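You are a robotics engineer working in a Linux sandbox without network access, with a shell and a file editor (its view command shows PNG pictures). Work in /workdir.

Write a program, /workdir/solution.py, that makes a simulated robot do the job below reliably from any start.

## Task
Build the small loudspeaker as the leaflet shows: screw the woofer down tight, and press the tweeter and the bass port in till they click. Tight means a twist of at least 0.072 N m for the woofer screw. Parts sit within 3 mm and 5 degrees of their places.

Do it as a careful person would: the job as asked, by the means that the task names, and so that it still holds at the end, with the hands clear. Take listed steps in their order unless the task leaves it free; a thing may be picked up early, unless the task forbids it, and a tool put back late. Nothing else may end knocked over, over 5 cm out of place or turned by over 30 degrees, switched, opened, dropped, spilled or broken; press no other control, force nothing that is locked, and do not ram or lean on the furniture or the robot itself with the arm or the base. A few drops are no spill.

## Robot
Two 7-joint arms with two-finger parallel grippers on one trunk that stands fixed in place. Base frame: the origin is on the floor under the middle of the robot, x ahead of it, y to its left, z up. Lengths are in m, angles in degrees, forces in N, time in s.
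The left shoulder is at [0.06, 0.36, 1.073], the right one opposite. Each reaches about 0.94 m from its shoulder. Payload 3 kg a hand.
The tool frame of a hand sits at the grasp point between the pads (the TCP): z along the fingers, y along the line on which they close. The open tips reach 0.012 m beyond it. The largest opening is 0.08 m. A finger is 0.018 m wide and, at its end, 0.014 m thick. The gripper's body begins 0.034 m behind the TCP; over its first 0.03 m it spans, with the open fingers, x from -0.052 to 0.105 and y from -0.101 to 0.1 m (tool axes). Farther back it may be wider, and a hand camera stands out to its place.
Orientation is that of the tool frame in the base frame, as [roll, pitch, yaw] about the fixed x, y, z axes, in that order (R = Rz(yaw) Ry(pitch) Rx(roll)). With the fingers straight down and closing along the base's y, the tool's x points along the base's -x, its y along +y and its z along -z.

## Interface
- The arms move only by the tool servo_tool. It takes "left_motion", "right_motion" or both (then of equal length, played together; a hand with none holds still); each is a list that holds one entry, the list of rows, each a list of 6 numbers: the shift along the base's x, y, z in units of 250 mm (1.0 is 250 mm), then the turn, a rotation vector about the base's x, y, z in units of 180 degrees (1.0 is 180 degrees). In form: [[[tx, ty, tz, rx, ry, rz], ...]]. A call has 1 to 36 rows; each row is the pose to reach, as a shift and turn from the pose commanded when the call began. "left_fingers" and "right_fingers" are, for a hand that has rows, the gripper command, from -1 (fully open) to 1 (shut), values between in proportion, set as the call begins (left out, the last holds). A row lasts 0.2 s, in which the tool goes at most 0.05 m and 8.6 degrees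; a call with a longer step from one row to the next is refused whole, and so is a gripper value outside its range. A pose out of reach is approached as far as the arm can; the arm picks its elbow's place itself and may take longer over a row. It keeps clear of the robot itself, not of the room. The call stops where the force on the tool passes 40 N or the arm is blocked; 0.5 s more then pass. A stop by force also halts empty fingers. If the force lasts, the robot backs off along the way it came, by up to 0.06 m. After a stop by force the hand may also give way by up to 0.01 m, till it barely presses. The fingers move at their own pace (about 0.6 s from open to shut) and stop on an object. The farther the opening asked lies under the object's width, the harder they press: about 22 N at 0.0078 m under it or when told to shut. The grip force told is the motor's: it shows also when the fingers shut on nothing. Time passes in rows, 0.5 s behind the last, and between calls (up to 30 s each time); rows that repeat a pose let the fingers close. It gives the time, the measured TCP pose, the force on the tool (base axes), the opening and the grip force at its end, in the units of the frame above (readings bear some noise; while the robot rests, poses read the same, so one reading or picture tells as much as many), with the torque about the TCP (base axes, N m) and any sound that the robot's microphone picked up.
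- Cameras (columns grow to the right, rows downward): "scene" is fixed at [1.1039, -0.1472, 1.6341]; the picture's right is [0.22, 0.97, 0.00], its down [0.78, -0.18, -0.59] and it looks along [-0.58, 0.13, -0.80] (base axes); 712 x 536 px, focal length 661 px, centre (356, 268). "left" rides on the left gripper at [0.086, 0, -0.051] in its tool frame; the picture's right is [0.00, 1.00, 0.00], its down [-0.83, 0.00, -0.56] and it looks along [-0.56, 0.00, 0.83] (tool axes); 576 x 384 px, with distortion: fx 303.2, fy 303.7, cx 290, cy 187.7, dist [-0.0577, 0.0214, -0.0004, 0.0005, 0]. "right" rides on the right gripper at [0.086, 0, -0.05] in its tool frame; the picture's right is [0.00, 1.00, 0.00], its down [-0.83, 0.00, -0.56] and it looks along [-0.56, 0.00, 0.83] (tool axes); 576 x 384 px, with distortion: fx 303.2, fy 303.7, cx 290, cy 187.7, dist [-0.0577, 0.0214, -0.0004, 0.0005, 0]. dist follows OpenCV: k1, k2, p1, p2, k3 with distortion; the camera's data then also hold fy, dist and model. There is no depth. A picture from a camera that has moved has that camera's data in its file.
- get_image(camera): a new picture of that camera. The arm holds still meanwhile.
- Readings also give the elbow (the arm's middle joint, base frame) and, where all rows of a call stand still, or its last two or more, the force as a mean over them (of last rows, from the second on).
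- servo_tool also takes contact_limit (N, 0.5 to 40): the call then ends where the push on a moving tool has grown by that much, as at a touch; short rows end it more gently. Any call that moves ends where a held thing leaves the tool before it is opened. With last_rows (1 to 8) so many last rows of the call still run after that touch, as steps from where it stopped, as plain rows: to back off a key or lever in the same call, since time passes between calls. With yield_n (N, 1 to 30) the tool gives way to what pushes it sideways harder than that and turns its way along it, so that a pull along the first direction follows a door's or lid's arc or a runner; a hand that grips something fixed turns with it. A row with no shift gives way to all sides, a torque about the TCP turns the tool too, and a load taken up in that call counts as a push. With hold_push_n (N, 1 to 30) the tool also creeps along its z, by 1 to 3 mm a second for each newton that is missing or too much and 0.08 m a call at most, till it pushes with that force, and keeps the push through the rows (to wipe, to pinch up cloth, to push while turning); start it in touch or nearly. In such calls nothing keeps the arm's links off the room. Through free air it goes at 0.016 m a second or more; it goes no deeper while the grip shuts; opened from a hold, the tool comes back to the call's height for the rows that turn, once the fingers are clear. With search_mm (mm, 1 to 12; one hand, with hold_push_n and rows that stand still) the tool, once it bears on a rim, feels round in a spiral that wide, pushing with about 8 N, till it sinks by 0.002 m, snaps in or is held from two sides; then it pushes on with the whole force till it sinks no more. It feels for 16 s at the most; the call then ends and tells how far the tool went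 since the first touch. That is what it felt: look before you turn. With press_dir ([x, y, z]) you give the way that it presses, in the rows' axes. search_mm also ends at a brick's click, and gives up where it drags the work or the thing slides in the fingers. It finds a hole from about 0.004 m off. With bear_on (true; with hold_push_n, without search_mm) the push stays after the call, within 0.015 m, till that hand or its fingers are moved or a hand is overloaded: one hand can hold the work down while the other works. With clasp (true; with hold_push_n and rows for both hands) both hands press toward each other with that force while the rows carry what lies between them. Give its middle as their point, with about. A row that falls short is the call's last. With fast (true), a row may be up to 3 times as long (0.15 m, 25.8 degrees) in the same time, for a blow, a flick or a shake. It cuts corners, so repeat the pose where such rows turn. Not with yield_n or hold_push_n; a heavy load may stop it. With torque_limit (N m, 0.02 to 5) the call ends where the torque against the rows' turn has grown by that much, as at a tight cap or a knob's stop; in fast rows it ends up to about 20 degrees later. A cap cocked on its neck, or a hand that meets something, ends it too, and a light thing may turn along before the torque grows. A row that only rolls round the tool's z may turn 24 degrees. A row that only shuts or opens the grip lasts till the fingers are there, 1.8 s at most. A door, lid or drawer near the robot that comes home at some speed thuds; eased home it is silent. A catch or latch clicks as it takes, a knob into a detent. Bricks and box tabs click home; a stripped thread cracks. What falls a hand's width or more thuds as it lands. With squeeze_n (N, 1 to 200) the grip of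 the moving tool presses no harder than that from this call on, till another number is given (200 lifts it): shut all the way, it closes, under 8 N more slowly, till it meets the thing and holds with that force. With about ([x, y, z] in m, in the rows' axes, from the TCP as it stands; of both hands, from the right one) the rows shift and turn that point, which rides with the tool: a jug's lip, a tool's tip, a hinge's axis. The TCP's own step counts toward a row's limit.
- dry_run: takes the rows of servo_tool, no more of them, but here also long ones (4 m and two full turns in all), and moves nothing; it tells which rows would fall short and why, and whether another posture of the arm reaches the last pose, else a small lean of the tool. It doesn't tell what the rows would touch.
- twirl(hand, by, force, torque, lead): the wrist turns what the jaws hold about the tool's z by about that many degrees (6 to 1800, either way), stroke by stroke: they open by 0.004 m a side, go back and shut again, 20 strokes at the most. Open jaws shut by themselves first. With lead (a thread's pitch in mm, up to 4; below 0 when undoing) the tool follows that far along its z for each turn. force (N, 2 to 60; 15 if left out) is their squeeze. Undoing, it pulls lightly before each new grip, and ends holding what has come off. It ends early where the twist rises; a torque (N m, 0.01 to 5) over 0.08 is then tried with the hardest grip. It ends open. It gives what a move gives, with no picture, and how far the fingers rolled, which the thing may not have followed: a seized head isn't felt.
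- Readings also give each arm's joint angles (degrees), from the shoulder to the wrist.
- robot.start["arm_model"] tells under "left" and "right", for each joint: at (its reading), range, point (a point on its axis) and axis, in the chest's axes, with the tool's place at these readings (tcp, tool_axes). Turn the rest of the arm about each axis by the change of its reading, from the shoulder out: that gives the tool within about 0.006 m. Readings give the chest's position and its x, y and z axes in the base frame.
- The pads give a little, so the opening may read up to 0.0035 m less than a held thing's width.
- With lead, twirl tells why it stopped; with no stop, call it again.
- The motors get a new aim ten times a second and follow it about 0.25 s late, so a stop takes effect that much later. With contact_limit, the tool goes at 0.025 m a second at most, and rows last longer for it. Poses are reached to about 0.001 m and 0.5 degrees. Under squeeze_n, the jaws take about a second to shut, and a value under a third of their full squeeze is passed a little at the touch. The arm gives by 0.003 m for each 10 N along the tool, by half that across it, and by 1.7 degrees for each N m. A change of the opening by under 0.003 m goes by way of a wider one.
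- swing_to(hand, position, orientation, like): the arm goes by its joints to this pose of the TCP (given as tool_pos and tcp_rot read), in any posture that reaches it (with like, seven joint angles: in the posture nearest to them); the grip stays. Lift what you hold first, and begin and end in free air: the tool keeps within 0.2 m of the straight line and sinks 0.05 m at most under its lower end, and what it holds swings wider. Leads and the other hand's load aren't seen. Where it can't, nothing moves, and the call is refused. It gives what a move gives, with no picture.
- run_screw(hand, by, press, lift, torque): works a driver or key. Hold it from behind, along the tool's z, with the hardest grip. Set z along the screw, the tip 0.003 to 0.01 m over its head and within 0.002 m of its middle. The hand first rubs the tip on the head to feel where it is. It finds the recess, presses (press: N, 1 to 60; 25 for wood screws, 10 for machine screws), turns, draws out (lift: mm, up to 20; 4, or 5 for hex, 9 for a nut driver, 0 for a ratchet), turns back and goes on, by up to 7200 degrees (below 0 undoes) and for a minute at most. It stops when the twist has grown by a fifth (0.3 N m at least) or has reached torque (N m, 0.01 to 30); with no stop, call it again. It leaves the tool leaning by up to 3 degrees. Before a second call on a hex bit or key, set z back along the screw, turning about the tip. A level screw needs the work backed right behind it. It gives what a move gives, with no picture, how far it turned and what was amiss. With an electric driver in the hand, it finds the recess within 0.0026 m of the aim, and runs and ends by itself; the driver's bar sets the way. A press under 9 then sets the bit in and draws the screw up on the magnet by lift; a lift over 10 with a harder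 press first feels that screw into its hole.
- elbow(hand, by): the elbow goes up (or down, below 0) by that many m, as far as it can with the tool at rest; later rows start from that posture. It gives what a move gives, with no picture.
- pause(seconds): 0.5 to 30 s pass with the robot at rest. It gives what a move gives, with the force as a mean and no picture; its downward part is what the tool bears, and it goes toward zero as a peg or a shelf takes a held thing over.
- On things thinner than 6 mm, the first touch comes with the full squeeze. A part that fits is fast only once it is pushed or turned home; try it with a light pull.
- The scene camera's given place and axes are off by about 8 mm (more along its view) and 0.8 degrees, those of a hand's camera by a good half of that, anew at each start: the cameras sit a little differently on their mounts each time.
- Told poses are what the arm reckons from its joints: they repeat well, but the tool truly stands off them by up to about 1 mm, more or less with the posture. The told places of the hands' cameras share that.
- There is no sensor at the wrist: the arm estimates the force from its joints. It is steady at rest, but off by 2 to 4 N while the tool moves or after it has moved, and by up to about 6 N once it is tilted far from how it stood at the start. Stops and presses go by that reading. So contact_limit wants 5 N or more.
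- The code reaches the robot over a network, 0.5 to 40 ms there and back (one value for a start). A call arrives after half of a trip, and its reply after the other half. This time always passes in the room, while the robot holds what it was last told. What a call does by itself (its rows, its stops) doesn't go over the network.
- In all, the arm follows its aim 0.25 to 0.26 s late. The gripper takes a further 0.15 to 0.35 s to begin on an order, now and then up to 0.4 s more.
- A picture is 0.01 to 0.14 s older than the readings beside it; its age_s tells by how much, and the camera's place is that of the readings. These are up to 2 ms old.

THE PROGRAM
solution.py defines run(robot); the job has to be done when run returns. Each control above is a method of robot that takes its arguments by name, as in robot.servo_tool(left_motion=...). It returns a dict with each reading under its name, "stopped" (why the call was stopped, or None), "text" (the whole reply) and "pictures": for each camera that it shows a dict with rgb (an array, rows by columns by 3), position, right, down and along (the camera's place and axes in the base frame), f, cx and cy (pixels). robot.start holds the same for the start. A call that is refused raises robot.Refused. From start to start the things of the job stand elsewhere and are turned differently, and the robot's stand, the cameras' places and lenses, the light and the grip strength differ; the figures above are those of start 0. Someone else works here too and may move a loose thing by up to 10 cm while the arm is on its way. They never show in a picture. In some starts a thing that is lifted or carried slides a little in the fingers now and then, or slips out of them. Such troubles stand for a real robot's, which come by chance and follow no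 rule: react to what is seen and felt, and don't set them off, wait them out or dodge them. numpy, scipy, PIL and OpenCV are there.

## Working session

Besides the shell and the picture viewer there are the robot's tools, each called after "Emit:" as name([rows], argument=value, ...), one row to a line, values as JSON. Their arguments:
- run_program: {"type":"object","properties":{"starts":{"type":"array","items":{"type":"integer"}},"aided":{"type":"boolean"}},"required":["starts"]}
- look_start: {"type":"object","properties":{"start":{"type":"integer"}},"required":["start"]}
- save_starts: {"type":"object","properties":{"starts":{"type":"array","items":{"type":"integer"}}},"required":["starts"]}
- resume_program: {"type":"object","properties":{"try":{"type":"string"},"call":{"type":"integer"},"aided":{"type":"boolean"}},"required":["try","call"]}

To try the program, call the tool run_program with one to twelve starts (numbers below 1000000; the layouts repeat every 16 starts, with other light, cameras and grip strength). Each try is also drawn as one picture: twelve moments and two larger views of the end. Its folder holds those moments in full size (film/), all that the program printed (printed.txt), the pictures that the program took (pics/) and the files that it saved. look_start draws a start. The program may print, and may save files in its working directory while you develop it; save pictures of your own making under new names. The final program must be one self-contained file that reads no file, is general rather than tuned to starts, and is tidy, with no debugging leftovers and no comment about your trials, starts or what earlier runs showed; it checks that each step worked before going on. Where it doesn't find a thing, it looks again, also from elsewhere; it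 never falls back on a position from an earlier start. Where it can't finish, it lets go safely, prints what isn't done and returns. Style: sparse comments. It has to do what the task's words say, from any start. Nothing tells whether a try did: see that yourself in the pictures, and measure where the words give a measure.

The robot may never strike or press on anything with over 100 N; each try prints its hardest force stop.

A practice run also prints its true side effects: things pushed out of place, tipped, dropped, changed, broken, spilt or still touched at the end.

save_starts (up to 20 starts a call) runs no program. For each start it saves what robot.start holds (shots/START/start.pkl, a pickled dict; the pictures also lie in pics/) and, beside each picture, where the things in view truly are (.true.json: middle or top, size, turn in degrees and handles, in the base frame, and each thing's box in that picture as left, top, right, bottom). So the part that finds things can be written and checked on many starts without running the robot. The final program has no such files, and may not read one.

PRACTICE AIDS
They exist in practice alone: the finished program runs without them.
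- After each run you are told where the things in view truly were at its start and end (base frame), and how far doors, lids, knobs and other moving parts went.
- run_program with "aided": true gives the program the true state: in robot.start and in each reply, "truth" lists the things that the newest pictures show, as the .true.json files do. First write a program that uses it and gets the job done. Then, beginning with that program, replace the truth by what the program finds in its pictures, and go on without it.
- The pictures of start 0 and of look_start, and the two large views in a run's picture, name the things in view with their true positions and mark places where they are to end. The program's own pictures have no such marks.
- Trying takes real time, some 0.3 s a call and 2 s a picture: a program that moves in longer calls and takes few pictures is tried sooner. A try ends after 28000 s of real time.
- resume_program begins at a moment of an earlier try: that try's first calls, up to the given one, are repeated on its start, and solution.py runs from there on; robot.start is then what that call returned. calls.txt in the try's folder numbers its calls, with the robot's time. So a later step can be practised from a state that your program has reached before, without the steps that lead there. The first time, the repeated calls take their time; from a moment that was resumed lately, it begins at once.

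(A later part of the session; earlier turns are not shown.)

```bash
cd /workdir && ls -la . src dev && cat mk.sh && wc -l src/*.py && cat src/a_geometry.py
```

```text
.:
total 92
drwxr-xr-x 10 agent agent  4096 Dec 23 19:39 .
drwxr-xr-x 22 root  root   4096 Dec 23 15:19 ..
drwxr-xr-x  2 agent agent  4096 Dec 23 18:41 __pycache__
drwxr-xr-x  2 agent agent  4096 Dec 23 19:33 dev
-rwxr-xr-x  1 agent agent   268 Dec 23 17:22 mk.sh
drwxr-xr-x  2 agent agent  4096 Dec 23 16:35 pics
drwxr-xr-x 49 agent agent  4096 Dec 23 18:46 runs
drwxr-xr-x 18 agent agent  4096 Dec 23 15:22 shots
-rw-r--r--  1 agent agent 44993 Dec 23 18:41 solution.py
drwxr-xr-x  2 agent agent  4096 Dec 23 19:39 src
drwxr-xr-x  2 agent agent  4096 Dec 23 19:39 src_old_aided
drwxr-xr-x  3 agent agent  4096 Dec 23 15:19 start0
-rw-r--r--  1 agent agent   739 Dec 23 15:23 tab.py

dev:
total 208
drwxr-xr-x  2 agent agent  4096 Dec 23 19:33 .
drwxr-xr-x 10 agent agent  4096 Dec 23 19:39 ..
-rw-r--r--  1 agent agent  3194 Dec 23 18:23 aided_eyes.py
-rw-r--r--  1 agent agent  2629 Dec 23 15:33 base.py
-rw-r--r--  1 agent agent 27649 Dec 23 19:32 cal.pkl
-rw-r--r--  1 agent agent  1242 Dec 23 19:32 cal.py
-rw-r--r--  1 agent agent  1004 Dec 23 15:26 cam.py
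-rw-r--r--  1 agent agent   707 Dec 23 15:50 dbg.py
-rw-r--r--  1 agent agent  2655 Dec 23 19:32 dims.py
-rw-r--r--  1 agent agent  1273 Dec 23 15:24 e1.py
-rw-r--r--  1 agent agent  1166 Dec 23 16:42 e10.py
-rw-r--r--  1 agent agent  1054 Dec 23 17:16 e11.py
-rw-r--r--  1 agent agent  1548 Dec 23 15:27 e2.py
-rw-r--r--  1 agent agent   582 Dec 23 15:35 e3.py
-rw-r--r--  1 agent agent  1574 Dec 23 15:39 e4.py
-rw-r--r--  1 agent agent   847 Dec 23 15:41 e4b.py
-rw-r--r--  1 agent agent   388 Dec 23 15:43 e4c.py
-rw-r--r--  1 agent agent  1053 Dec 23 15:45 e4d.py
-rw-r--r--  1 agent agent   461 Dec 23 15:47 e4e.py
-rw-r--r--  1 agent agent   347 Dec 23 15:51 e4f.py
-rw-r--r--  1 agent agent   580 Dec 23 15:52 e4g.py
-rw-r--r--  1 agent agent   620 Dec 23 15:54 e5.py
-rw-r--r--  1 agent agent   884 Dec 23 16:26 e6.py
-rw-r--r--  1 agent agent   784 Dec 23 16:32 e7.py
-rw-r--r--  1 agent agent  1038 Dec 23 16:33 e8.py
-rw-r--r--  1 agent agent  1246 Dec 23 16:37 e9.py
-rw-r--r--  1 agent agent  2676 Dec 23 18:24 fake.py
-rw-r--r--  1 agent agent  6285 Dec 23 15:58 feas.py
-rw-r--r--  1 agent agent  2379 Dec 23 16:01 feas2.py
-rw-r--r--  1 agent agent  2012 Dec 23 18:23 harness.py
-rw-r--r--  1 agent agent  1059 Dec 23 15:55 ortho.py
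-rw-r--r--  1 agent agent   787 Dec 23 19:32 ov.py
-rw-r--r--  1 agent agent  1125 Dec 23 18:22 pv.py
-rw-r--r--  1 agent agent  1072 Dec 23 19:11 rect.py
-rw-r--r--  1 agent agent   678 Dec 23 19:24 s1.py
-rw-r--r--  1 agent agent  1385 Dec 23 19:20 s2.py
-rw-r--r--  1 agent agent   898 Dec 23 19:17 s3.py
-rw-r--r--  1 agent agent  1205 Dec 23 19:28 s4.py
-rw-r--r--  1 agent agent   487 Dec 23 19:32 s5.py
-rw-r--r--  1 agent agent  2707 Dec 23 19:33 s6.py
-rw-r--r--  1 agent agent  1611 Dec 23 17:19 t1.py
-rw-r--r--  1 agent agent  2453 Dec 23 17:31 tw.py
-rw-r--r--  1 agent agent   763 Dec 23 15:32 view.py
-rw-r--r--  1 agent agent  2251 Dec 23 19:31 vis.py
-rw-r--r--  1 agent agent  1795 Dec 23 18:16 x1.py

src:
total 92
drwxr-xr-x  2 agent agent  4096 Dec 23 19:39 .
drwxr-xr-x 10 agent agent  4096 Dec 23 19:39 ..
-rw-r--r--  1 agent agent  9130 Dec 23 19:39 a_geometry.py
-rw-r--r--  1 agent agent  5257 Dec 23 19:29 b_planning.py
-rw-r--r--  1 agent agent  5709 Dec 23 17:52 c_arm.py
-rw-r--r--  1 agent agent  7429 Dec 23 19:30 d1_looks.py
-rw-r--r--  1 agent agent 11840 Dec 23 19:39 d2_fitting.py
-rw-r--r--  1 agent agent  6428 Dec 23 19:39 d3_search.py
-rw-r--r--  1 agent agent  7251 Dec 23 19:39 d4_bench.py
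-rw-r--r--  1 agent agent 19870 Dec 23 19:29 e_job.py
#!/bin/bash
cd /workdir
case $1 in
 aided) cat src/[abc]_*.py dev/aided_eyes.py src/e_*.py dev/harness.py > solution.py;;
 dev) cat src/*.py dev/harness.py > solution.py;;
 final) cat src/*.py > solution.py;;
esac
python -m py_compile solution.py && wc -l solution.py
  228 src/a_geometry.py
  117 src/b_planning.py
  125 src/c_arm.py
  118 src/d1_looks.py
  226 src/d2_fitting.py
  128 src/d3_search.py
  150 src/d4_bench.py
  406 src/e_job.py
 1498 total
"""Builds the small loudspeaker: woofer, its four screws, tweeter and bass port."""
import itertools
from dataclasses import dataclass, field, replace

import cv2
import numpy as np
from scipy.optimize import least_squares
from scipy.spatial.transform import Rotation

MM = 0.001
UP = np.array([0.0, 0.0, 1.0])
DOWN = np.diag([-1.0, 1.0, -1.0])
TABLE = 0.73


class Trouble(Exception):
    """A step that did not work."""


class NoWay(Trouble):
    """A move for which there is no room or reach."""


# ---------------------------------------------------------------- shapes

def turn(yaw=0.0, pitch=0.0, roll=0.0):
    return Rotation.from_euler('ZYX', [yaw, pitch, roll], degrees=True).as_matrix()


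def axes(pose):
    """Tool axes of poses given as x, y, z, yaw, pitch, roll; all angles nil is straight down."""
    return Rotation.from_euler('ZYX', np.asarray(pose)[..., 3:], degrees=True).as_matrix() @ DOWN


def shifted(pose, by):
    return pose + np.concatenate([by, np.zeros(np.shape(by))], -1)


def grid(*ranges):
    return np.array(list(itertools.product(*ranges)), float)


def length(v):
    return np.linalg.norm(v, axis=-1)


@dataclass
class Solid:
    """An upright box or cylinder in a thing's frame."""
    middle: np.ndarray
    half: np.ndarray
    round: bool

    def distance(self, points):
        x, y, z = np.abs(points - self.middle).T
        q = [np.hypot(x, y) - self.half[0]] if self.round else [x - self.half[0], y - self.half[1]]
        q = np.array(q + [z - self.half[2]])
        return np.sqrt((np.maximum(q, 0) ** 2).sum(0)) + np.minimum(q.max(0), 0)

    def rim(self):
        a, b = (np.linspace(-h, h, int(h / 0.004) + 2) for h in self.half[:2])
        if self.round:
            angles = np.linspace(0, 2 * np.pi, 3 * len(a) + 2, endpoint=False)
            ring = self.half[0] * np.c_[np.cos(angles), np.sin(angles)]
        else:
            ring = np.vstack([grid(a, b[[0, -1]]), grid(a[[0, -1]], b)])
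        return self.middle + np.c_[ring, np.zeros(len(ring))]

    def surface(self):
        heights = np.linspace(-1, 1, int(self.half[2] / 0.004) + 2) * self.half[2]
        return np.vstack([self.rim() + UP * z for z in heights])


def box(x, y, low, high, at=(0, 0)):
    return Solid(np.array([*at, (low + high) / 2]) * MM, np.array([x, y, high - low]) * MM / 2, False)


def cylinder(across, low, high):
    return replace(box(across, across, low, high), round=True)


CORNERS = grid(*[(-1, 1)] * 3)
SOLIDS = {
    'cabinet': [box(110, 200, 0, 100)],
    'woofer': [cylinder(44, 0, 16), cylinder(50, 16, 34), box(74, 74, 34, 37), cylinder(58, 37, 46)],
    'tweeter': [cylinder(29.6, 0, 15), cylinder(42, 15, 25.5)],
    'port': [cylinder(25.2, 0, 60), cylinder(36, 60, 65)],
    'screw': [cylinder(4.8, 0, 16), cylinder(8.5, 16, 20)],
    'driver': [cylinder(6, 0, 90), cylinder(28, 90, 115), box(8, 62, 98, 107), box(42, 42, 115, 220)],
    'stand': [box(105, 70, 0, 70)],
    'block': [box(144, 36, 0, 24)],
    'hand driver': [cylinder(33, 0, 103), cylinder(8, 103, 204)],
    'rack': [box(118, 210, 0, 28), box(118, 206, 28, 140)],
    'leaflet': [box(428, 314, -200, 3, (0, 157))],
    'finger': [box(22, 17, -10, 13, (0, 7.5)), box(24, 28, -45, -6, (0, 18))],
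    'table': [box(1400, 2000, -60, 0)],
    'wall': [box(4000, 1000, -1000, 1000, (0, 500))],
}


@dataclass(eq=False)
class Thing:
    kind: str
    p: np.ndarray
    R: np.ndarray = field(default_factory=turn)

    def world(self, points):
        return np.asarray(points) @ self.R.T + self.p

    def distance(self, points):
        local = (points - self.p) @ self.R
        return np.min([solid.distance(local) for solid in SOLIDS[self.kind]], 0)

    def surface(self):
        return self.world(np.vstack([solid.surface() for solid in SOLIDS[self.kind]]))

    def outline(self):
        """Points round its footprint, a little above the table, as balls."""
        points = self.world(np.vstack([solid.rim() for solid in SOLIDS[self.kind]]))
        return as_balls(points * [1, 1, 0] + UP * (TABLE + 0.012))

    def bounds(self):
        corners = self.world(np.vstack([s.middle + CORNERS * s.half for s in SOLIDS[self.kind]]))
        return corners.min(0), corners.max(0)

    def within(self, p, R):
        """The same thing, told in the frame p, R."""
        return Thing(self.kind, (self.p - p) @ R, R.T @ self.R)

    def carried(self, p, R):
        return Thing(self.kind, R @ self.p + p, R @ self.R)

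    @property
    def yaw(self):
        return np.degrees(np.arctan2(self.R[1, 0], self.R[0, 0]))

    @property
    def tilt(self):
        return np.degrees(np.arccos(np.clip(self.R[2, 2], -1, 1)))


def clearance(balls, things, far=0.02):
    """Least gap between sets of balls (..., n, 4) and the things."""
    flat = balls.reshape(-1, 4)
    x, y, z, r = np.ascontiguousarray(flat.T)
    reach = r + far
    gap = np.full(len(flat), far)
    for thing in things:
        low, high = thing.bounds()
        near = np.flatnonzero((z - reach < high[2]) & (x + reach > low[0]) & (x - reach < high[0])
                              & (y + reach > low[1]) & (y - reach < high[1]))
        if len(near):
            gap[near] = np.minimum(gap[near], thing.distance(flat[near, :3]) - r[near])
    return gap.reshape(balls.shape[:-1]).min(-1)


def as_balls(points, radius=0.0):
    return np.concatenate([points, np.broadcast_to(radius, points.shape[:-1])[..., None]], -1)


def posed(balls, poses):
    """Balls of the tool frame at each of the poses."""
    poses = np.atleast_2d(poses)
    return as_balls(balls[:, :3] @ axes(poses).transpose(0, 2, 1) + poses[:, None, :3], balls[:, 3])


def hand_balls(opening):
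    w = opening / 2 / MM
    rods = [((6, w + 3, 9), (6, w + 3, -3), 3), ((6, w + 11, 9), (6, w + 11, -3), 3),
            ((5, w + 12, -8), (5, w + 20, -24), 6), ((5, w + 20, -24), (5, w + 20, -32), 6),
            ((12, 4, -43), (12, 94, -43), 8), ((12, 92, -50), (15, 92, -106), 11)]
    rods = [(np.multiply(a, s), np.multiply(b, s), r) for a, b, r in rods
            for s in itertools.product((-1, 1), (-1, 1), (1,))]
    rods += [((0, -78, -62), (0, 78, -62), 25), ((0, -76, -92), (0, 76, -92), 28),
             ((0, 0, -140), (0, 0, -220), 52), ((0, -70, -132), (0, 70, -132), 25),
             ((30, 0, -84), (80, 0, -70), 12)]
    for y in (-9, 9):
        rods += [((-44, y, -54), (-44, y, -80), 8), ((-44, y, -54), (-26, y, -54), 8),
                 ((80, y, -64), (94, y, -54), 7), ((94, y, -54), (105, y, -70), 7)]
    balls = []
    for a, b, r in rods:
        count = int(length(np.subtract(a, b)) / max(r * 0.8, 4)) + 2
        balls.append(as_balls(np.linspace(a, b, count), r))
    return np.vstack(balls) * MM


# ---------------------------------------------------------------- kinematics

class Chain:
    def __init__(self, model, chest):
        self.rest = np.radians(model['at'])
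        self.limits = np.radians(model['range']) + np.radians([4, -4])
        self.limits[[3, 5], 0] = np.radians([38, 9])
        self.points = np.array(model['point']) + chest
        self.axes = np.array(model['axis']) / length(model['axis'])[:, None]
        self.tcp = np.array(model['tcp']) + chest
        self.R = np.array(model['tool_axes']).T

    def forward(self, q):
        R, t = np.tile(np.eye(3), (len(q), 1, 1)), np.zeros((len(q), 3))
        points, hinges = [], []
        for j, (point, axis) in enumerate(zip(self.points, self.axes)):
            points.append(R @ point + t)
            hinges.append(R @ axis)
            R = R @ Rotation.from_rotvec(np.outer(q[:, j] - self.rest[j], axis)).as_matrix()
            t = points[-1] - R @ point
        return R @ self.tcp + t, R @ self.R, np.stack(points, 1), np.stack(hinges, 1)

    def solve(self, poses, q, pose):
        """Joints that the arm takes on its way from q at pose to each of the poses, and which it reaches."""
        q = np.tile(q, (len(poses), 1))
        for share in np.minimum(np.arange(1, 25) / 14, 1):
            aim = pose + (poses - pose) * share
            p, R, points, hinges = self.forward(q)
            error = np.c_[aim[:, :3] - p, 0.3 * Rotation.from_matrix(axes(aim) @ R.transpose(0, 2, 1)).as_rotvec()]
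            J = np.concatenate([np.cross(hinges, p[:, None] - points), 0.3 * hinges], 2)
            step = (J @ np.linalg.solve(J.transpose(0, 2, 1) @ J + 3e-4 * np.eye(6), error[..., None]))[..., 0]
            step *= np.minimum(1, 0.5 / np.abs(step).max(1).clip(1e-9))[:, None]
            q = np.clip(q + step, *self.limits.T)
        return q, length(error) < 0.7 * MM

    def balls(self, q):
        _, _, points, hinges = self.forward(q)
        wrist, side = points[:, 5], -np.sign(self.points[0, 1]) * hinges[:, 5]
        back = hinges[:, 4] * np.sign((hinges[:, 4] * (points[:, 3] - wrist)).sum(1))[:, None]
        spots = [(0, 0, 55), (50, 0, 55), (85, 0, 50), (90, 70, 45), (70, 140, 45), (20, 210, 65), (0, 280, 65)]
        centres = [wrist + (a * side + b * back) * MM for a, b, _ in spots] + [points[:, 3], points[:, 2]]
        return as_balls(np.stack(centres, 1), np.array([r for *_, r in spots] + [85, 85]) * MM)
```

```bash
cd /workdir && cat src/b_planning.py src/c_arm.py
```

```text
# ---------------------------------------------------------------- planning

@dataclass
class Grip:
    """Where the fingers take a kind of thing (mm) and how far the hand may lean (degrees)."""
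    point: tuple
    width: float
    opening: float
    depths: tuple
    pitch: float
    skew: float
    across: tuple = ()
    along: tuple = (0,)


GRIPS = {
    'woofer': Grip((0, 0, 42), 58, 76, (8.5,), 0, 0),
    'tweeter': Grip((0, 0, 20), 42, 58, (6,), 30, 0),
    'port': Grip((0, 0, 62), 36, 50, (3,), 30, 0),
    'screw': Grip((0, 0, 18), 8.5, 19, (5.5, 8), 50, 24, (), (0, -3.5, 3.5)),
    'driver': Grip((0, 0, 194), 42, 64, (0,), 0, 0, (0, 90)),
    'block': Grip((0, 0, 17), 36, 48, (6,), 30, 8, (0,), (0, -30, 30, -55, 55)),
    'cabinet': Grip((0, 89.7, 94), 20.5, 30, (3,), 20, 0, (0,)),
}
SAFE = 4 * MM
HOVER = np.array([0, 0, 0.03])
EYE = np.array([0.086, 0.0, -0.05])


def effort(poses):
    return (poses[:, 4] / 40) ** 2 + (poses[:, 5] / 16) ** 2


def grasps(thing):
    """Poses from which the fingers can close on a thing, and what speaks against each."""
    grip = GRIPS[thing.kind]
    pitches = [p for p in range(-40, 51, 5) if abs(p) <= grip.pitch]
    rolls = [r for r in range(-24, 25, 8) if abs(r) <= grip.skew]
    yaws = [a + b for a in grip.across for b in (0, 180)] or range(0, 360, 10)
    along, depth, yaw, pitch, roll = grid(grip.along, grip.depths, np.add(yaws, thing.yaw), pitches, rolls).T
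    aside = np.c_[np.cos(np.radians(yaw)), np.sin(np.radians(yaw)), 0 * yaw] * along[:, None]
    poses = np.c_[thing.world(np.array(grip.point) * MM) + aside * MM, yaw, pitch, roll]
    poses = shifted(poses, -axes(poses)[:, :, 2] * depth[:, None] * MM)
    return poses, effort(poses) + 0.2 * (depth - grip.depths[0]) + np.abs(along) / max(*grip.along, 1)


def choose(arms, poses, costs, balls, things, table, watch=None, count=1):
    """The best of the poses that an arm reaches without touching anything: (arm, pose) pairs."""
    order = np.argsort(costs, kind='stable')
    found = []
    for start in range(0, len(order), 400):
        chunk = order[start:start + 400]
        if len(found) >= count and costs[chunk[0]] > found[count - 1][0]:
            break
        for sparse in (7, 1):
            placed = posed(balls[::sparse], poses[chunk])
            gap = np.minimum(clearance(placed, things, 0.012), clearance(placed, [table]) + 2.5 * MM)
            chunk, gap = chunk[gap >= SAFE], gap[gap >= SAFE]
            if not len(chunk):
                break
        if len(chunk) and watch is not None:
            eyes = posed(as_balls(EYE[None]), shifted(poses[chunk], HOVER))[:, 0, :3]
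            seen = clearance(as_balls(np.linspace(watch, eyes, 24, axis=1)), things) > 3 * MM
            chunk, gap = chunk[seen], gap[seen]
        for arm in arms if len(chunk) else ():
            own = arm.unwound(poses[chunk])
            strain = arm.strain(own, things + [table])
            total = costs[chunk] + (0.012 - gap) / (3 * MM) + strain + np.abs(own[:, 3] - arm.pose[3]) / 600
            found += [(t, arm, pose) for t, pose in zip(total, own) if np.isfinite(t)]
        found.sort(key=lambda entry: entry[0])
    return [entry[1:] for entry in found[:count]]


def between(a, b, step=0.01, degrees=4.0):
    count = int(max(length(b[:3] - a[:3]) / step, length(b[3:] - a[3:]) / degrees)) + 1
    return np.linspace(a, b, count + 1)[1:]


def route(arm, goal, balls, things):
    """Corners of the lowest free way to a pose: straight up, across, straight down."""
    start = arm.pose
    middle = (start + goal) / 2
    toward = arm.chain.points[0] - middle[:3]
    detours = [[], [shifted(middle, toward * [0.2, 0.2, 0]) * [1, 1, 1, 1, 0, 0]],
               [shifted(start, toward * [0.25, 0.25, 0])], [shifted(goal, toward * [0.25, 0.25, 0])]]
    for detour in detours:
        for height in np.arange(min(start[2], goal[2]), 1.26, 0.015):
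            corners = [np.r_[c[:2], max(c[2], height), c[3:]] for c in (start, *detour, goal)]
            way = np.vstack([between(a, b) for a, b in zip(corners, corners[1:])])
            if clearance(posed(balls, way), things).min() < 0.012:
                continue
            if np.isfinite(arm.strain(np.vstack([corners, way[::3]]), things)).all():
                return corners + [goal]
    raise Trouble('no free way for the %s arm' % arm.side)


def placings(held, pose, spot, yaws):
    """Tool poses that stand a held thing upright on a spot, turned to each of the yaws."""
    thing = held.carried(pose[:3], axes(pose))
    lean = np.cross(thing.R[:, 2], UP)
    level = Rotation.from_rotvec(lean / max(length(lean), 1e-9) * np.radians(thing.tilt)).as_matrix()
    upright = replace(thing, R=level @ thing.R)
    R = np.array([turn(yaw - upright.yaw) @ level @ axes(pose) for yaw in yaws])
    return np.c_[spot - R @ held.p, Rotation.from_matrix(R @ DOWN).as_euler('ZYX', degrees=True)]


def viewing(eye, yaw, pitch):
    """The tool pose that puts the hand's camera at a place."""
    pose = np.r_[eye, yaw, pitch, 0.0]
    return shifted(pose, -axes(pose) @ EYE)


def viewing_point(point, distance, yaw, pitch):
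    along = axes([0, 0, 0, yaw, pitch, 0]) @ [-0.56, 0, 0.83]
    return viewing(point - distance * along, yaw, pitch)


# ---------------------------------------------------------------- the arms

class Arm:
    def __init__(self, robot, side, readings):
        self.robot, self.side, self.readings = robot, side, readings
        self.sign = 1 if side == 'left' else -1
        self.chain = Chain(robot.start['arm_model'][side], np.array(robot.start['chest position']))
        self.held = None

    def read(self, name):
        return np.array(self.readings['%s_%s' % (self.side, name)], float)

    @property
    def pose(self):
        R = Rotation.from_euler('xyz', self.read('tcp_rot'), degrees=True).as_matrix()
        angles = Rotation.from_matrix(R @ DOWN).as_euler('ZYX', degrees=True)
        return self.unwound(np.r_[self.read('tool_pos'), angles])

    @property
    def joints(self):
        return np.radians(self.read('joint angles'))

    def unwound(self, poses):
        """The same poses with the yaw inside the wrist's range."""
        poses = np.array(poses, float)
        low = -180 - 85 * self.sign
        poses[..., 3] = (poses[..., 3] - low) % 360 + low
        return poses

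    def strain(self, poses, things):
        """How awkward each pose is; infinite where it is out of reach or the arm would touch."""
        q, reached = self.chain.solve(poses, self.joints, self.pose)
        spare = np.degrees(np.minimum(q - self.chain.limits[:, 0], self.chain.limits[:, 1] - q)).min(1)
        bend = np.degrees(np.abs(q[:, 5]))
        gap = clearance(self.chain.balls(q), things, 0.03)
        cost = np.maximum(0, 12 - spare) / 8 + np.maximum(0, 20 - bend) / 8 + (0.03 - gap) / 0.015
        cost += (q[:, 2] / 0.9) ** 2 + np.maximum(0, 0.1 - self.sign * poses[:, 1]) * 2 + 0.3 * (self.sign > 0)
        return np.where(reached & (gap > SAFE), cost, np.inf)

    @property
    def opening(self):
        return float(self.read('grip_width'))

    @property
    def load(self):
        """What the hand holds, in the base frame."""
        return self.held.carried(self.pose[:3], axes(self.pose))

    def balls(self):
        return np.vstack([hand_balls(self.opening)] + ([as_balls(self.held.surface())] if self.held else []))

    def servo(self, poses, opening=None, **options):
        start, poses = self.pose, np.atleast_2d(poses)
        turns = Rotation.from_matrix(axes(poses) @ axes(start).T).as_rotvec() / np.pi
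        options[self.side + '_motion'] = [np.c_[(poses[:, :3] - start[:3]) / 0.25, turns].tolist()]
        if opening is not None:
            options[self.side + '_fingers'] = float(np.clip(1 - opening / 0.04, -1, 1))
        reply = self.robot.servo_tool(**options)
        self.readings.update(reply)
        if self.held and (self.opening < 2 * MM or 'left the tool' in str(reply['stopped'])):
            kind, self.held = self.held.kind, None
            raise Trouble('the %s left the fingers' % kind)
        return reply

    def move(self, *corners, step=0.04, opening=None):
        rows, last = [], self.pose
        for corner in corners:
            if length(corner - last) > 1e-4:
                rows += [*between(last, corner, step, 6.3), corner]
            last = corner
        rows = rows[:-1] or [last]
        for first in range(0, len(rows), 26):
            stopped = self.servo(rows[first:first + 26], opening)['stopped']
            if stopped:
                raise Trouble('the %s arm was stopped: %s' % (self.side, stopped))
        if length(self.pose[:3] - last[:3]) > 6 * MM or length(self.pose[3:] - last[3:]) > 4:
            raise Trouble('the %s arm fell short' % self.side)

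    def straighten(self):
        """Brings the elbow back over the shoulder."""
        if abs(self.joints[2]) > np.radians(10):
            plain = self.chain.solve(self.pose[None], np.radians([0, -10, 0, 110, 0, 80, 0]), self.pose)[0][0]
            self.readings.update(self.robot.swing_to(
                hand=self.side, position=self.read('tool_pos').tolist(), orientation=self.read('tcp_rot').tolist(),
                like=np.degrees(plain).tolist()))

    def rise(self, by, step=0.015):
        self.servo(between(self.pose, shifted(self.pose, UP * by), step))

    def sink(self, spot, stages=3):
        """Brings the foot of the held thing down to a spot in steps, each taking up the last one's error."""
        for z in np.linspace(self.load.p[2], spot[2], stages + 1)[1:]:
            error = np.r_[spot[:2], z] - self.load.p
            if length(error[:2]) < 0.3 * MM:
                error[:2] = 0
            self.servo(between(self.pose, shifted(self.pose, error), 4 * MM))

    def feel(self, by, step=1.2 * MM, limit=7.0):
        """Shifts the hand until something is in the way; tells whether it got all the way."""
        goal = self.pose[:3] + by
        for _ in range(6):
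            start = self.pose
            stopped = self.servo(between(start, shifted(start, by), max(step, length(by) / 34)),
                                 contact_limit=limit)['stopped']
            by = UP * (goal[2] - self.pose[2])
            if -by[2] < (0.5 if stopped else 1.8) * MM:
                return True
            if not stopped or 'passed its limit' in stopped or start[2] - self.pose[2] < 0.4 * MM:
                break
        return False

    def fingers(self, opening):
        for _ in range(3):
            before = self.opening
            self.servo([self.pose] * 5, opening)
            if abs(self.opening - opening) < MM or opening == 0 and self.read('grasp_force') > 12 \
                    and abs(self.opening - before) < 0.5 * MM:
                break

    def picture(self):
        reply = self.robot.get_image(camera=self.side)
        self.readings.update(reply)
        return reply['pictures'][self.side]
```

```bash
cd /workdir && cat src/e_job.py
```

```text
# ---------------------------------------------------------------- the job

SCREW_HOLES = grid((-31, 31), (-31, 31)) * MM
SEATS = {'woofer': (0, 0, 66), 'tweeter': (0, 67.5, 85), 'port': (0, -67.5, 40)}
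FLANGE = 0.103
PARKED = {'left': [0.50, 0.31, 1.29, 0, 0, 0], 'right': [0.48, -0.38, 1.20, 0, 0, 0]}


class Job:
    def __init__(self, robot):
        self.robot = robot
        self.readings = dict(robot.start)
        self.arms = self.right, self.left = [Arm(robot, side, self.readings) for side in ('right', 'left')]
        self.things = []
        self.filled = set()
        self.tight = set()
        self.fitted = set()
        self.homes = {}
        self.floor = None

    def one(self, kind):
        found = [thing for thing in self.things if thing.kind == kind]
        if not found:
            raise Trouble('the %s is not in sight' % kind)
        return found[0]

    def riders(self):
        """The parts that sit in the cabinet."""
        cabinet = self.one('cabinet')
        seats = [(kind, np.array(SEATS[kind]) * MM) for kind in self.fitted]
        seats += [('screw', np.r_[SCREW_HOLES[i], FLANGE - (0.016 if i in self.tight else 0.011)]) for i in self.filled]
        return [Thing(kind, cabinet.world(seat), cabinet.R) for kind, seat in seats]

    def obstacles(self, *without):
        things = [thing for thing in self.things if thing not in without and thing.kind != 'table']
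        return things + (self.riders() if self.one('cabinet') not in without else [])

    def travel(self, arm, goal, opening=None):
        for other in self.arms:
            if other is not arm:
                self.park(other)
        self.go(arm, goal, opening)

    def go(self, arm, goal, opening=None):
        balls = arm.balls() if opening is None else np.vstack([arm.balls(), hand_balls(opening)])
        things = self.obstacles() + [self.one('table')]
        try:
            corners = route(arm, arm.unwound(goal), balls, things)
        except Trouble:
            arm.move(np.r_[arm.pose[:2], max(arm.pose[2], 1.2), arm.pose[3:]])
            arm.straighten()
            corners = route(arm, arm.unwound(goal), balls, things)
        if corners[0][2] > arm.pose[2] + MM:
            arm.move(corners[0], step=0.02)
        arm.move(*corners[1:], step=0.025 if arm.held else 0.04, opening=opening)

    def park(self, arm):
        if length(arm.pose[:3] - PARKED[arm.side][:3]) > 0.02:
            self.go(arm, np.array(PARKED[arm.side], float))
            arm.straighten()

    # -------------------------------------------------------- looking round

    def overview(self):
        for arm in self.arms:
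            arm.move(np.r_[arm.pose[:2], max(arm.pose[2], 1.08), arm.pose[3:]])
        self.left.move(np.array(PARKED['left'], float))
        self.right.move(viewing([0.46, -0.02, 1.22], 0, 20))
        self.eyes.find_cabinet(self.right)

    def survey(self):
        for arm in self.arms:
            middle = self.one('cabinet').p * [1, 1, 0]
            for x, y, yaw, pitch in ((-0.14, 0.11, 15, 15), (0.02, 0.17, 90, 20), (0.14, 0.13, 150, 35),
                                     (0.20, 0.02, 180, 42)):
                eye = middle + [x, y * arm.sign, 1.14]
                arm.move(viewing(eye, -arm.sign * yaw, pitch))
                self.eyes.add_view(arm)
            if arm is self.right:
                arm.move(np.array(PARKED['right'], float))
        self.eyes.map_things()
        self.floor = cv2.convexHull(np.vstack([thing.outline()[:, :2] for thing in self.things
                                               if thing.kind not in ('table', 'wall')]).astype(np.float32))

    def calibrate(self):
        top = self.one('cabinet').world([0, 0, 0.1])
        for arm in self.arms[::-1]:
            for yaw, pitch in ((170, 25), (90, -5), (0, 25), (-40, 0)):
                turns = grid(range(-30, 31, 10), range(-10, 11, 5))
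                poses = np.array([viewing_point(top, 0.17, -arm.sign * yaw + a, pitch + b) for a, b in turns])
                for _, pose in choose([arm], poses, length(turns / 20), arm.balls() + [0, 0, 0, 0.012],
                                      self.obstacles(), self.one('table')):
                    self.travel(arm, pose)
                    self.eyes.add_view(arm)
        self.eyes.calibrate()

    # -------------------------------------------------------- handling

    def ways_to_take(self, thing, things=None, count=1):
        grip = GRIPS[thing.kind]
        things = self.obstacles(thing) if things is None else [other for other in things if other is not thing]
        return choose(self.arms, *grasps(thing), hand_balls(grip.opening * MM), things,
                      self.one('table'), thing.world(np.array(grip.point) * MM), count)

    def take(self, thing, way=None):
        grip = GRIPS[thing.kind]
        for _ in range(4):
            ways, way = [way] if way else self.ways_to_take(thing), None
            if not ways:
                raise Trouble('no way to take the %s' % thing.kind)
            arm, pose = ways[0]
            self.travel(arm, shifted(pose, HOVER), grip.opening * MM)
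            before = replace(thing)
            self.eyes.locate(arm, thing)
            point = np.array(grip.point) * MM
            shift = thing.world(point) - before.world(point)
            if length(shift) < 4 * MM:
                break
        else:
            raise Trouble('the %s is not where it was seen' % thing.kind)
        pose = shifted(pose, shift)
        if not all(arm.feel(pose[:3] + UP * above - arm.pose[:3], 4 * MM, 9) for above in (6 * MM, 0)):
            raise Trouble('something is in the way at the %s' % thing.kind)
        arm.fingers(0)
        if not -4.5 * MM < arm.opening - grip.width * MM < 2 * MM:
            arm.fingers(grip.opening * MM)
            raise Trouble('the fingers missed the %s' % thing.kind)
        arm.held = thing.within(arm.pose[:3], axes(arm.pose))
        arm.held.p[1] -= arm.held.world(point)[1]
        if thing.kind != 'cabinet':
            self.things.remove(thing)
        arm.picture()
        return arm

    def release(self, arm):
        thing, arm.held = arm.load, None
        arm.fingers(min(0.08, arm.opening + 0.011))
        arm.rise(0.03, 0.01)
        return thing

    def way_to_place(self, arm, spot, yaws, lifts=(0,)):
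        """The best pose to let go in, and how far above the spot the thing then is."""
        balls = hand_balls(min(0.08, arm.opening + 0.011))
        for lift in lifts:
            poses = placings(arm.held, arm.pose, spot + UP * lift, yaws)
            ways = choose([arm], poses, np.zeros(len(poses)), balls - [0, 0, 0, 2.5 * MM], self.obstacles(),
                          replace(self.one('table'), p=self.one('table').p - UP * 2.5 * MM))
            if ways:
                return placings(arm.held, ways[0][1], spot, [arm.held.carried(np.zeros(3), axes(ways[0][1])).yaw])[0], lift
        raise Trouble('no way to place the %s' % arm.held.kind)

    def aim(self, arm, spot, yaw, hover):
        """Looks at the held thing and its place from close by; gives the pose that stands it there."""
        for _ in range(3):
            self.eyes.locate_held(arm)
            pose = arm.unwound(placings(arm.held, arm.pose, spot(), [yaw()])[0])
            if length(pose[:2] - arm.pose[:2]) < 3 * MM and abs(pose[2] + hover - arm.pose[2]) < 6 * MM:
                return pose
            self.go(arm, shifted(pose, UP * hover))
        raise Trouble('could not line up the %s' % arm.held.kind)

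    def insert(self, arm, rim, depth):
        """Lowers the foot of a held thing that deep into the hole whose mouth is at rim."""
        R = turn(arm.pose[3])
        for x, y in ((0, 0), (1.3, 0), (-1.3, 0), (0, 1.3), (0, -1.3), (2.6, 0), (-2.6, 0), (1.5, 1.5), (-1.5, -1.5),
                     (1.5, -1.5), (-1.5, 1.5)):
            arm.sink(rim + R @ [x * MM, y * MM, 0] + UP * 2 * MM)
            if x or y:
                print('   insert', arm.held.kind, x, y, ((arm.load.p - rim) * 1000).round(1))
            if arm.feel(UP * (rim[2] - min(depth, 6 * MM) - arm.load.p[2])):
                if depth > 7 * MM:
                    arm.feel(UP * (rim[2] - depth - arm.load.p[2]), 3 * MM)
                return
            arm.rise(0.012)
        raise Trouble('the %s did not go in' % arm.held.kind)

    def fit(self, kind):
        arm = self.take(self.one(kind))
        cabinet = self.one('cabinet')
        seat = np.array(SEATS[kind]) * MM
        rim = 0.1 - seat[2]
        steps = range(0, 360, 90 if kind == 'woofer' else 15)
        pose, lift = self.way_to_place(arm, cabinet.world(seat), np.add(steps, cabinet.yaw), np.arange(0, 0.02, 2 * MM))
        offset = arm.held.carried(pose[:3], axes(pose)).yaw - cabinet.yaw
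        self.travel(arm, shifted(pose, UP * (rim + 0.015)))
        self.aim(arm, lambda: cabinet.world(seat), lambda: cabinet.yaw + offset, rim + 0.015)
        self.insert(arm, cabinet.world(seat + UP * rim), rim - lift + (MM if lift == 0 else 0))
        self.release(arm)
        self.fitted.add(kind)
        return arm

    def press_home(self, arm, kind):
        cabinet = self.one('cabinet')
        top = cabinet.world(np.array(SEATS[kind]) * MM + UP * SOLIDS[kind][-1].surface()[:, 2].max())
        pose = np.r_[top + UP * 0.012, arm.unwound([0, 0, 0, cabinet.yaw - 90 * arm.sign, 0, 0])[3:]]
        self.travel(arm, shifted(pose, UP * 0.02), 0.022)
        self.eyes.locate(arm, cabinet)
        arm.feel(top + UP * 0.017 - arm.pose[:3], 3 * MM)
        heard = False
        for _ in range(12):
            reply = arm.servo(np.linspace(arm.pose, shifted(arm.pose, -UP * 1.5 * MM), 4)[1:])
            heard = 'snap' in reply['text']
            if heard or reply['stopped'] or arm.read('wrist_force')[2] > 28:
                break
        arm.rise(0.03)
        arm.picture()
        if not heard:
            raise Trouble('the %s did not click' % kind)

    def set_screw(self, screw):
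        arm = self.take(screw)
        cabinet = self.one('cabinet')
        hole = min(set(range(4)) - self.filled, key=lambda i: length(cabinet.world([*SCREW_HOLES[i], 0]) - screw.p))
        seat = np.r_[SCREW_HOLES[hole], FLANGE - 0.011]
        pose, lift = self.way_to_place(arm, cabinet.world(seat), range(0, 360, 8), np.arange(2, 7) * MM)
        yaw = arm.held.carried(pose[:3], axes(pose)).yaw
        self.travel(arm, shifted(pose, UP * 0.024))
        self.aim(arm, lambda: cabinet.world(seat), lambda: yaw, 0.024)
        self.insert(arm, cabinet.world(seat + UP * 0.011), 0.011 - lift)
        self.release(arm)
        self.eyes.screw_height(arm, hole)
        self.filled.add(hole)

    def free_spot(self, thing, things, keep_free):
        """The nearest place on the table for a thing, out of the way of some balls."""
        reach = range(-450, 451, 15)
        moves = grid(reach, reach, (0, -90, 90) if thing.kind == 'block' else (0,))
        tried = 0
        for x, y, angle in moves[np.argsort(length(moves), kind='stable')]:
            goal = Thing(thing.kind, thing.p + [x * MM, y * MM, 0], turn(angle) @ thing.R)
            if cv2.pointPolygonTest(self.floor, tuple(goal.p[:2]), True) < 0.015:
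                continue
            outline = goal.outline()
            if min(cv2.pointPolygonTest(self.floor, tuple(p), True) for p in outline[::4, :2]) < -0.01 \
                    or clearance(outline, things) < 0.015 or clearance(keep_free, [goal]) < 0.015:
                continue
            tried += 1
            if self.ways_to_take(goal, things):
                return goal
            if tried > 40:
                break
        return None

    def room_plans(self, target):
        """Ways to get at a thing, best first: where the cabinet goes, what else must go and what must stay free."""
        cabinet = self.one('cabinet')
        loose = [thing for thing in self.things if thing.kind in ('port', 'tweeter', 'block')
                 and thing is not target and self.ways_to_take(thing)]
        fixed = self.obstacles(cabinet, target, *loose)
        poses, costs = grasps(target)
        hands = posed(hand_balls(GRIPS[target.kind].opening * MM)[::4], poses)
        usable = np.flatnonzero((clearance(hands, fixed) > SAFE + 3 * MM) & (clearance(hands, [self.one('table')]) > MM))
        usable = usable[::len(usable) // 400 + 1]
        if not len(usable):
            return []
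        hands, costs = hands[usable], costs[usable]
        in_way = np.array([clearance(hands, [thing]) < SAFE + 3 * MM for thing in loose], bool).reshape(-1, len(hands))
        plans = []
        reach = range(-90, 91, 15)
        for move in grid(reach, reach, (0, -12, 12, -24, 24)) if 'tweeter' not in self.fitted else np.zeros((1, 3)):
            steps = [Thing('cabinet', cabinet.p + [x * MM, y * MM, 0], turn(angle) @ cabinet.R)
                     for x, y, angle in np.outer(np.linspace(0.2, 1, 6), move)]
            swept = np.vstack([step.outline() for step in steps])
            hit, cost = in_way, np.where(in_way.any(0), costs, np.inf)
            if move.any():
                if clearance(swept, fixed + [target]) < 0.01 or min(
                        cv2.pointPolygonTest(self.floor, tuple(p), True) for p in steps[-1].outline()[::4, :2]) < -0.02:
                    continue
                hit = in_way | np.array([clearance(swept, [thing]) < 0.012 for thing in loose], bool)[:, None]
                cost = costs + 2 + length(move * [1, 1, 3]) / 40
            cost = cost + np.array([3 if thing.kind == 'block' else 1.5 for thing in loose]) @ hit
            cost[clearance(hands, steps[-1:]) < SAFE + 6 * MM] = np.inf
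            for i in np.argsort(cost)[:1 if move.any() else 30:3]:
                if np.isfinite(cost[i]):
                    plans.append((cost[i], steps[-1] if move.any() else cabinet,
                                  [thing for thing, gone in zip(loose, hit[:, i]) if gone], np.vstack([hands[i], swept])))
        return sorted(plans, key=lambda plan: plan[0])

    def make_room(self, target):
        cabinet = self.one('cabinet')
        for _, place, movers, keep_free in self.room_plans(target)[:40]:
            things, moves = self.obstacles(cabinet, *movers) + [place], []
            for thing in movers:
                moves.append((thing, self.free_spot(thing, things + [cabinet], keep_free)))
                if moves[-1][1] is None:
                    break
                things.append(moves[-1][1])
            else:
                if place is not cabinet:
                    moves.append((cabinet, place))
                if moves and self.ways_to_take(target, things) and (place is cabinet or self.way_to_drag(place)):
                    for thing, goal in moves:
                        print('moving', thing.kind, (goal.p - thing.p).round(3), round(goal.yaw - thing.yaw))
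                        self.homes.setdefault(thing.kind, replace(thing))
                        self.shift(thing, goal)
                    return
        raise Trouble('no room to take the %s' % target.kind)

    def way_to_drag(self, goal):
        cabinet = self.one('cabinet')
        for arm, pose in self.ways_to_take(cabinet, count=20):
            end = arm.unwound(placings(cabinet.within(pose[:3], axes(pose)), pose, goal.p, [goal.yaw])[0])
            way = between(pose, end)
            if abs(end[3] - pose[3]) < 90 and np.isfinite(arm.strain(way, self.obstacles(cabinet))).all() \
                    and clearance(posed(hand_balls(0.03), way), self.obstacles(cabinet)).min() > 2 * SAFE:
                return arm, pose
        return None

    def shift(self, thing, goal):
        arm = self.take(thing, self.way_to_drag(goal) if thing.kind == 'cabinet' else None)
        pose = arm.unwound(placings(arm.held, arm.pose, goal.p, [goal.yaw])[0])
        if thing.kind == 'cabinet':
            arm.move(pose, step=4 * MM)
            thing.p, thing.R = goal.p, goal.R
            arm.held = None
            arm.fingers(GRIPS['cabinet'].opening * MM)
            arm.rise(0.04, 0.01)
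        else:
            turns = (0, 180) if thing.kind == 'block' else range(0, 360, 15)
            pose, _ = self.way_to_place(arm, goal.p, np.add(turns, goal.yaw))
            self.travel(arm, shifted(pose, UP * 0.015))
            arm.feel(-UP * 0.0155, 2 * MM)
            thing = self.release(arm)
            self.things.append(thing)
        self.eyes.locate(arm, thing)

    def put_back(self):
        for kind in ('cabinet', 'block'):
            if kind in self.homes:
                thing, home = self.one(kind), self.homes[kind]
                if length(thing.p - home.p) > 0.03 or abs((thing.yaw - home.yaw + 90) % 180 - 90) > 15:
                    print('back', kind)
                    self.shift(thing, home)

    def set_screws(self):
        while len(self.filled) < 4:
            screws = [thing for thing in self.things if thing.kind == 'screw']
            if not screws:
                raise Trouble('a screw is not in sight')
            free = [(effort(ways[0][1][None])[0], i) for i, ways in enumerate(map(self.ways_to_take, screws)) if ways]
            if free:
                self.set_screw(screws[min(free)[1]])
            else:
                for screw in screws:
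                    try:
                        self.make_room(screw)
                        break
                    except Trouble:
                        if screw is screws[-1]:
                            raise

    def drive(self, arm, hole):
        cabinet = self.one('cabinet')
        recess = np.r_[SCREW_HOLES[hole], FLANGE + 0.009]
        pose, _ = self.way_to_place(arm, cabinet.world(recess), range(0, 360, 15))
        yaw = arm.held.carried(pose[:3], axes(pose)).yaw
        self.travel(arm, shifted(pose, UP * 0.014))
        self.aim(arm, lambda: cabinet.world(recess), lambda: yaw, 0.014)
        arm.sink(cabinet.world(recess) + UP * 2 * MM)
        arm.feel(-UP * 8 * MM, limit=6)
        top, stops, loaded, log = arm.pose[2], [], False, []
        for _ in range(12):
            feed = np.outer(np.arange(1, 31), -UP) * (0.09 if loaded else 0.11) * MM
            loaded = not arm.servo([shifted(arm.pose, by) for by in feed], contact_limit=10 if loaded else 16)['stopped']
            log.append((round((top - arm.pose[2]) * 1000, 1), int(not loaded), float(arm.read('ft_torque')[2]), *self.eyes.screw_yaw(hole)))
            if not loaded and top - arm.pose[2] > 3.2 * MM:
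                stops.append(arm.pose[2])
                if len(stops) > 1 and stops[-2] - stops[-1] < 0.7 * MM:
                    break
        print('   drive', hole, round((cabinet.world(recess)[2] - arm.load.p[2]) * 1000, 1), str(log).replace('np.float64', '').replace(' ', ''))
        arm.rise(0.028)
        self.tight.add(hole)

    def drive_screws(self):
        driver = self.one('driver')
        home = driver.within(self.one('stand').p, self.one('stand').R)
        arm = self.take(driver)
        arm.rise(0.08)
        for hole in (0, 3, 1, 2):
            self.drive(arm, hole)
        stand = self.one('stand')
        pose, _ = self.way_to_place(arm, stand.world(home.p), [stand.yaw + home.yaw])
        self.travel(arm, shifted(pose, UP * 0.08))
        self.aim(arm, lambda: stand.world(home.p), lambda: stand.yaw + home.yaw, 0.08)
        self.insert(arm, stand.world(home.p) + UP * 0.064, 0.064)
        self.things.append(self.release(arm))

    def build(self):
        self.overview()
        self.survey()
        self.calibrate()
        self.fit('woofer')
        self.set_screws()
        self.put_back()
        self.drive_screws()
        for kind in ('tweeter', 'port'):
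            self.press_home(self.fit(kind), kind)
        for arm in self.arms:
            self.park(arm)


def run(robot):
    Job(robot).build()
```

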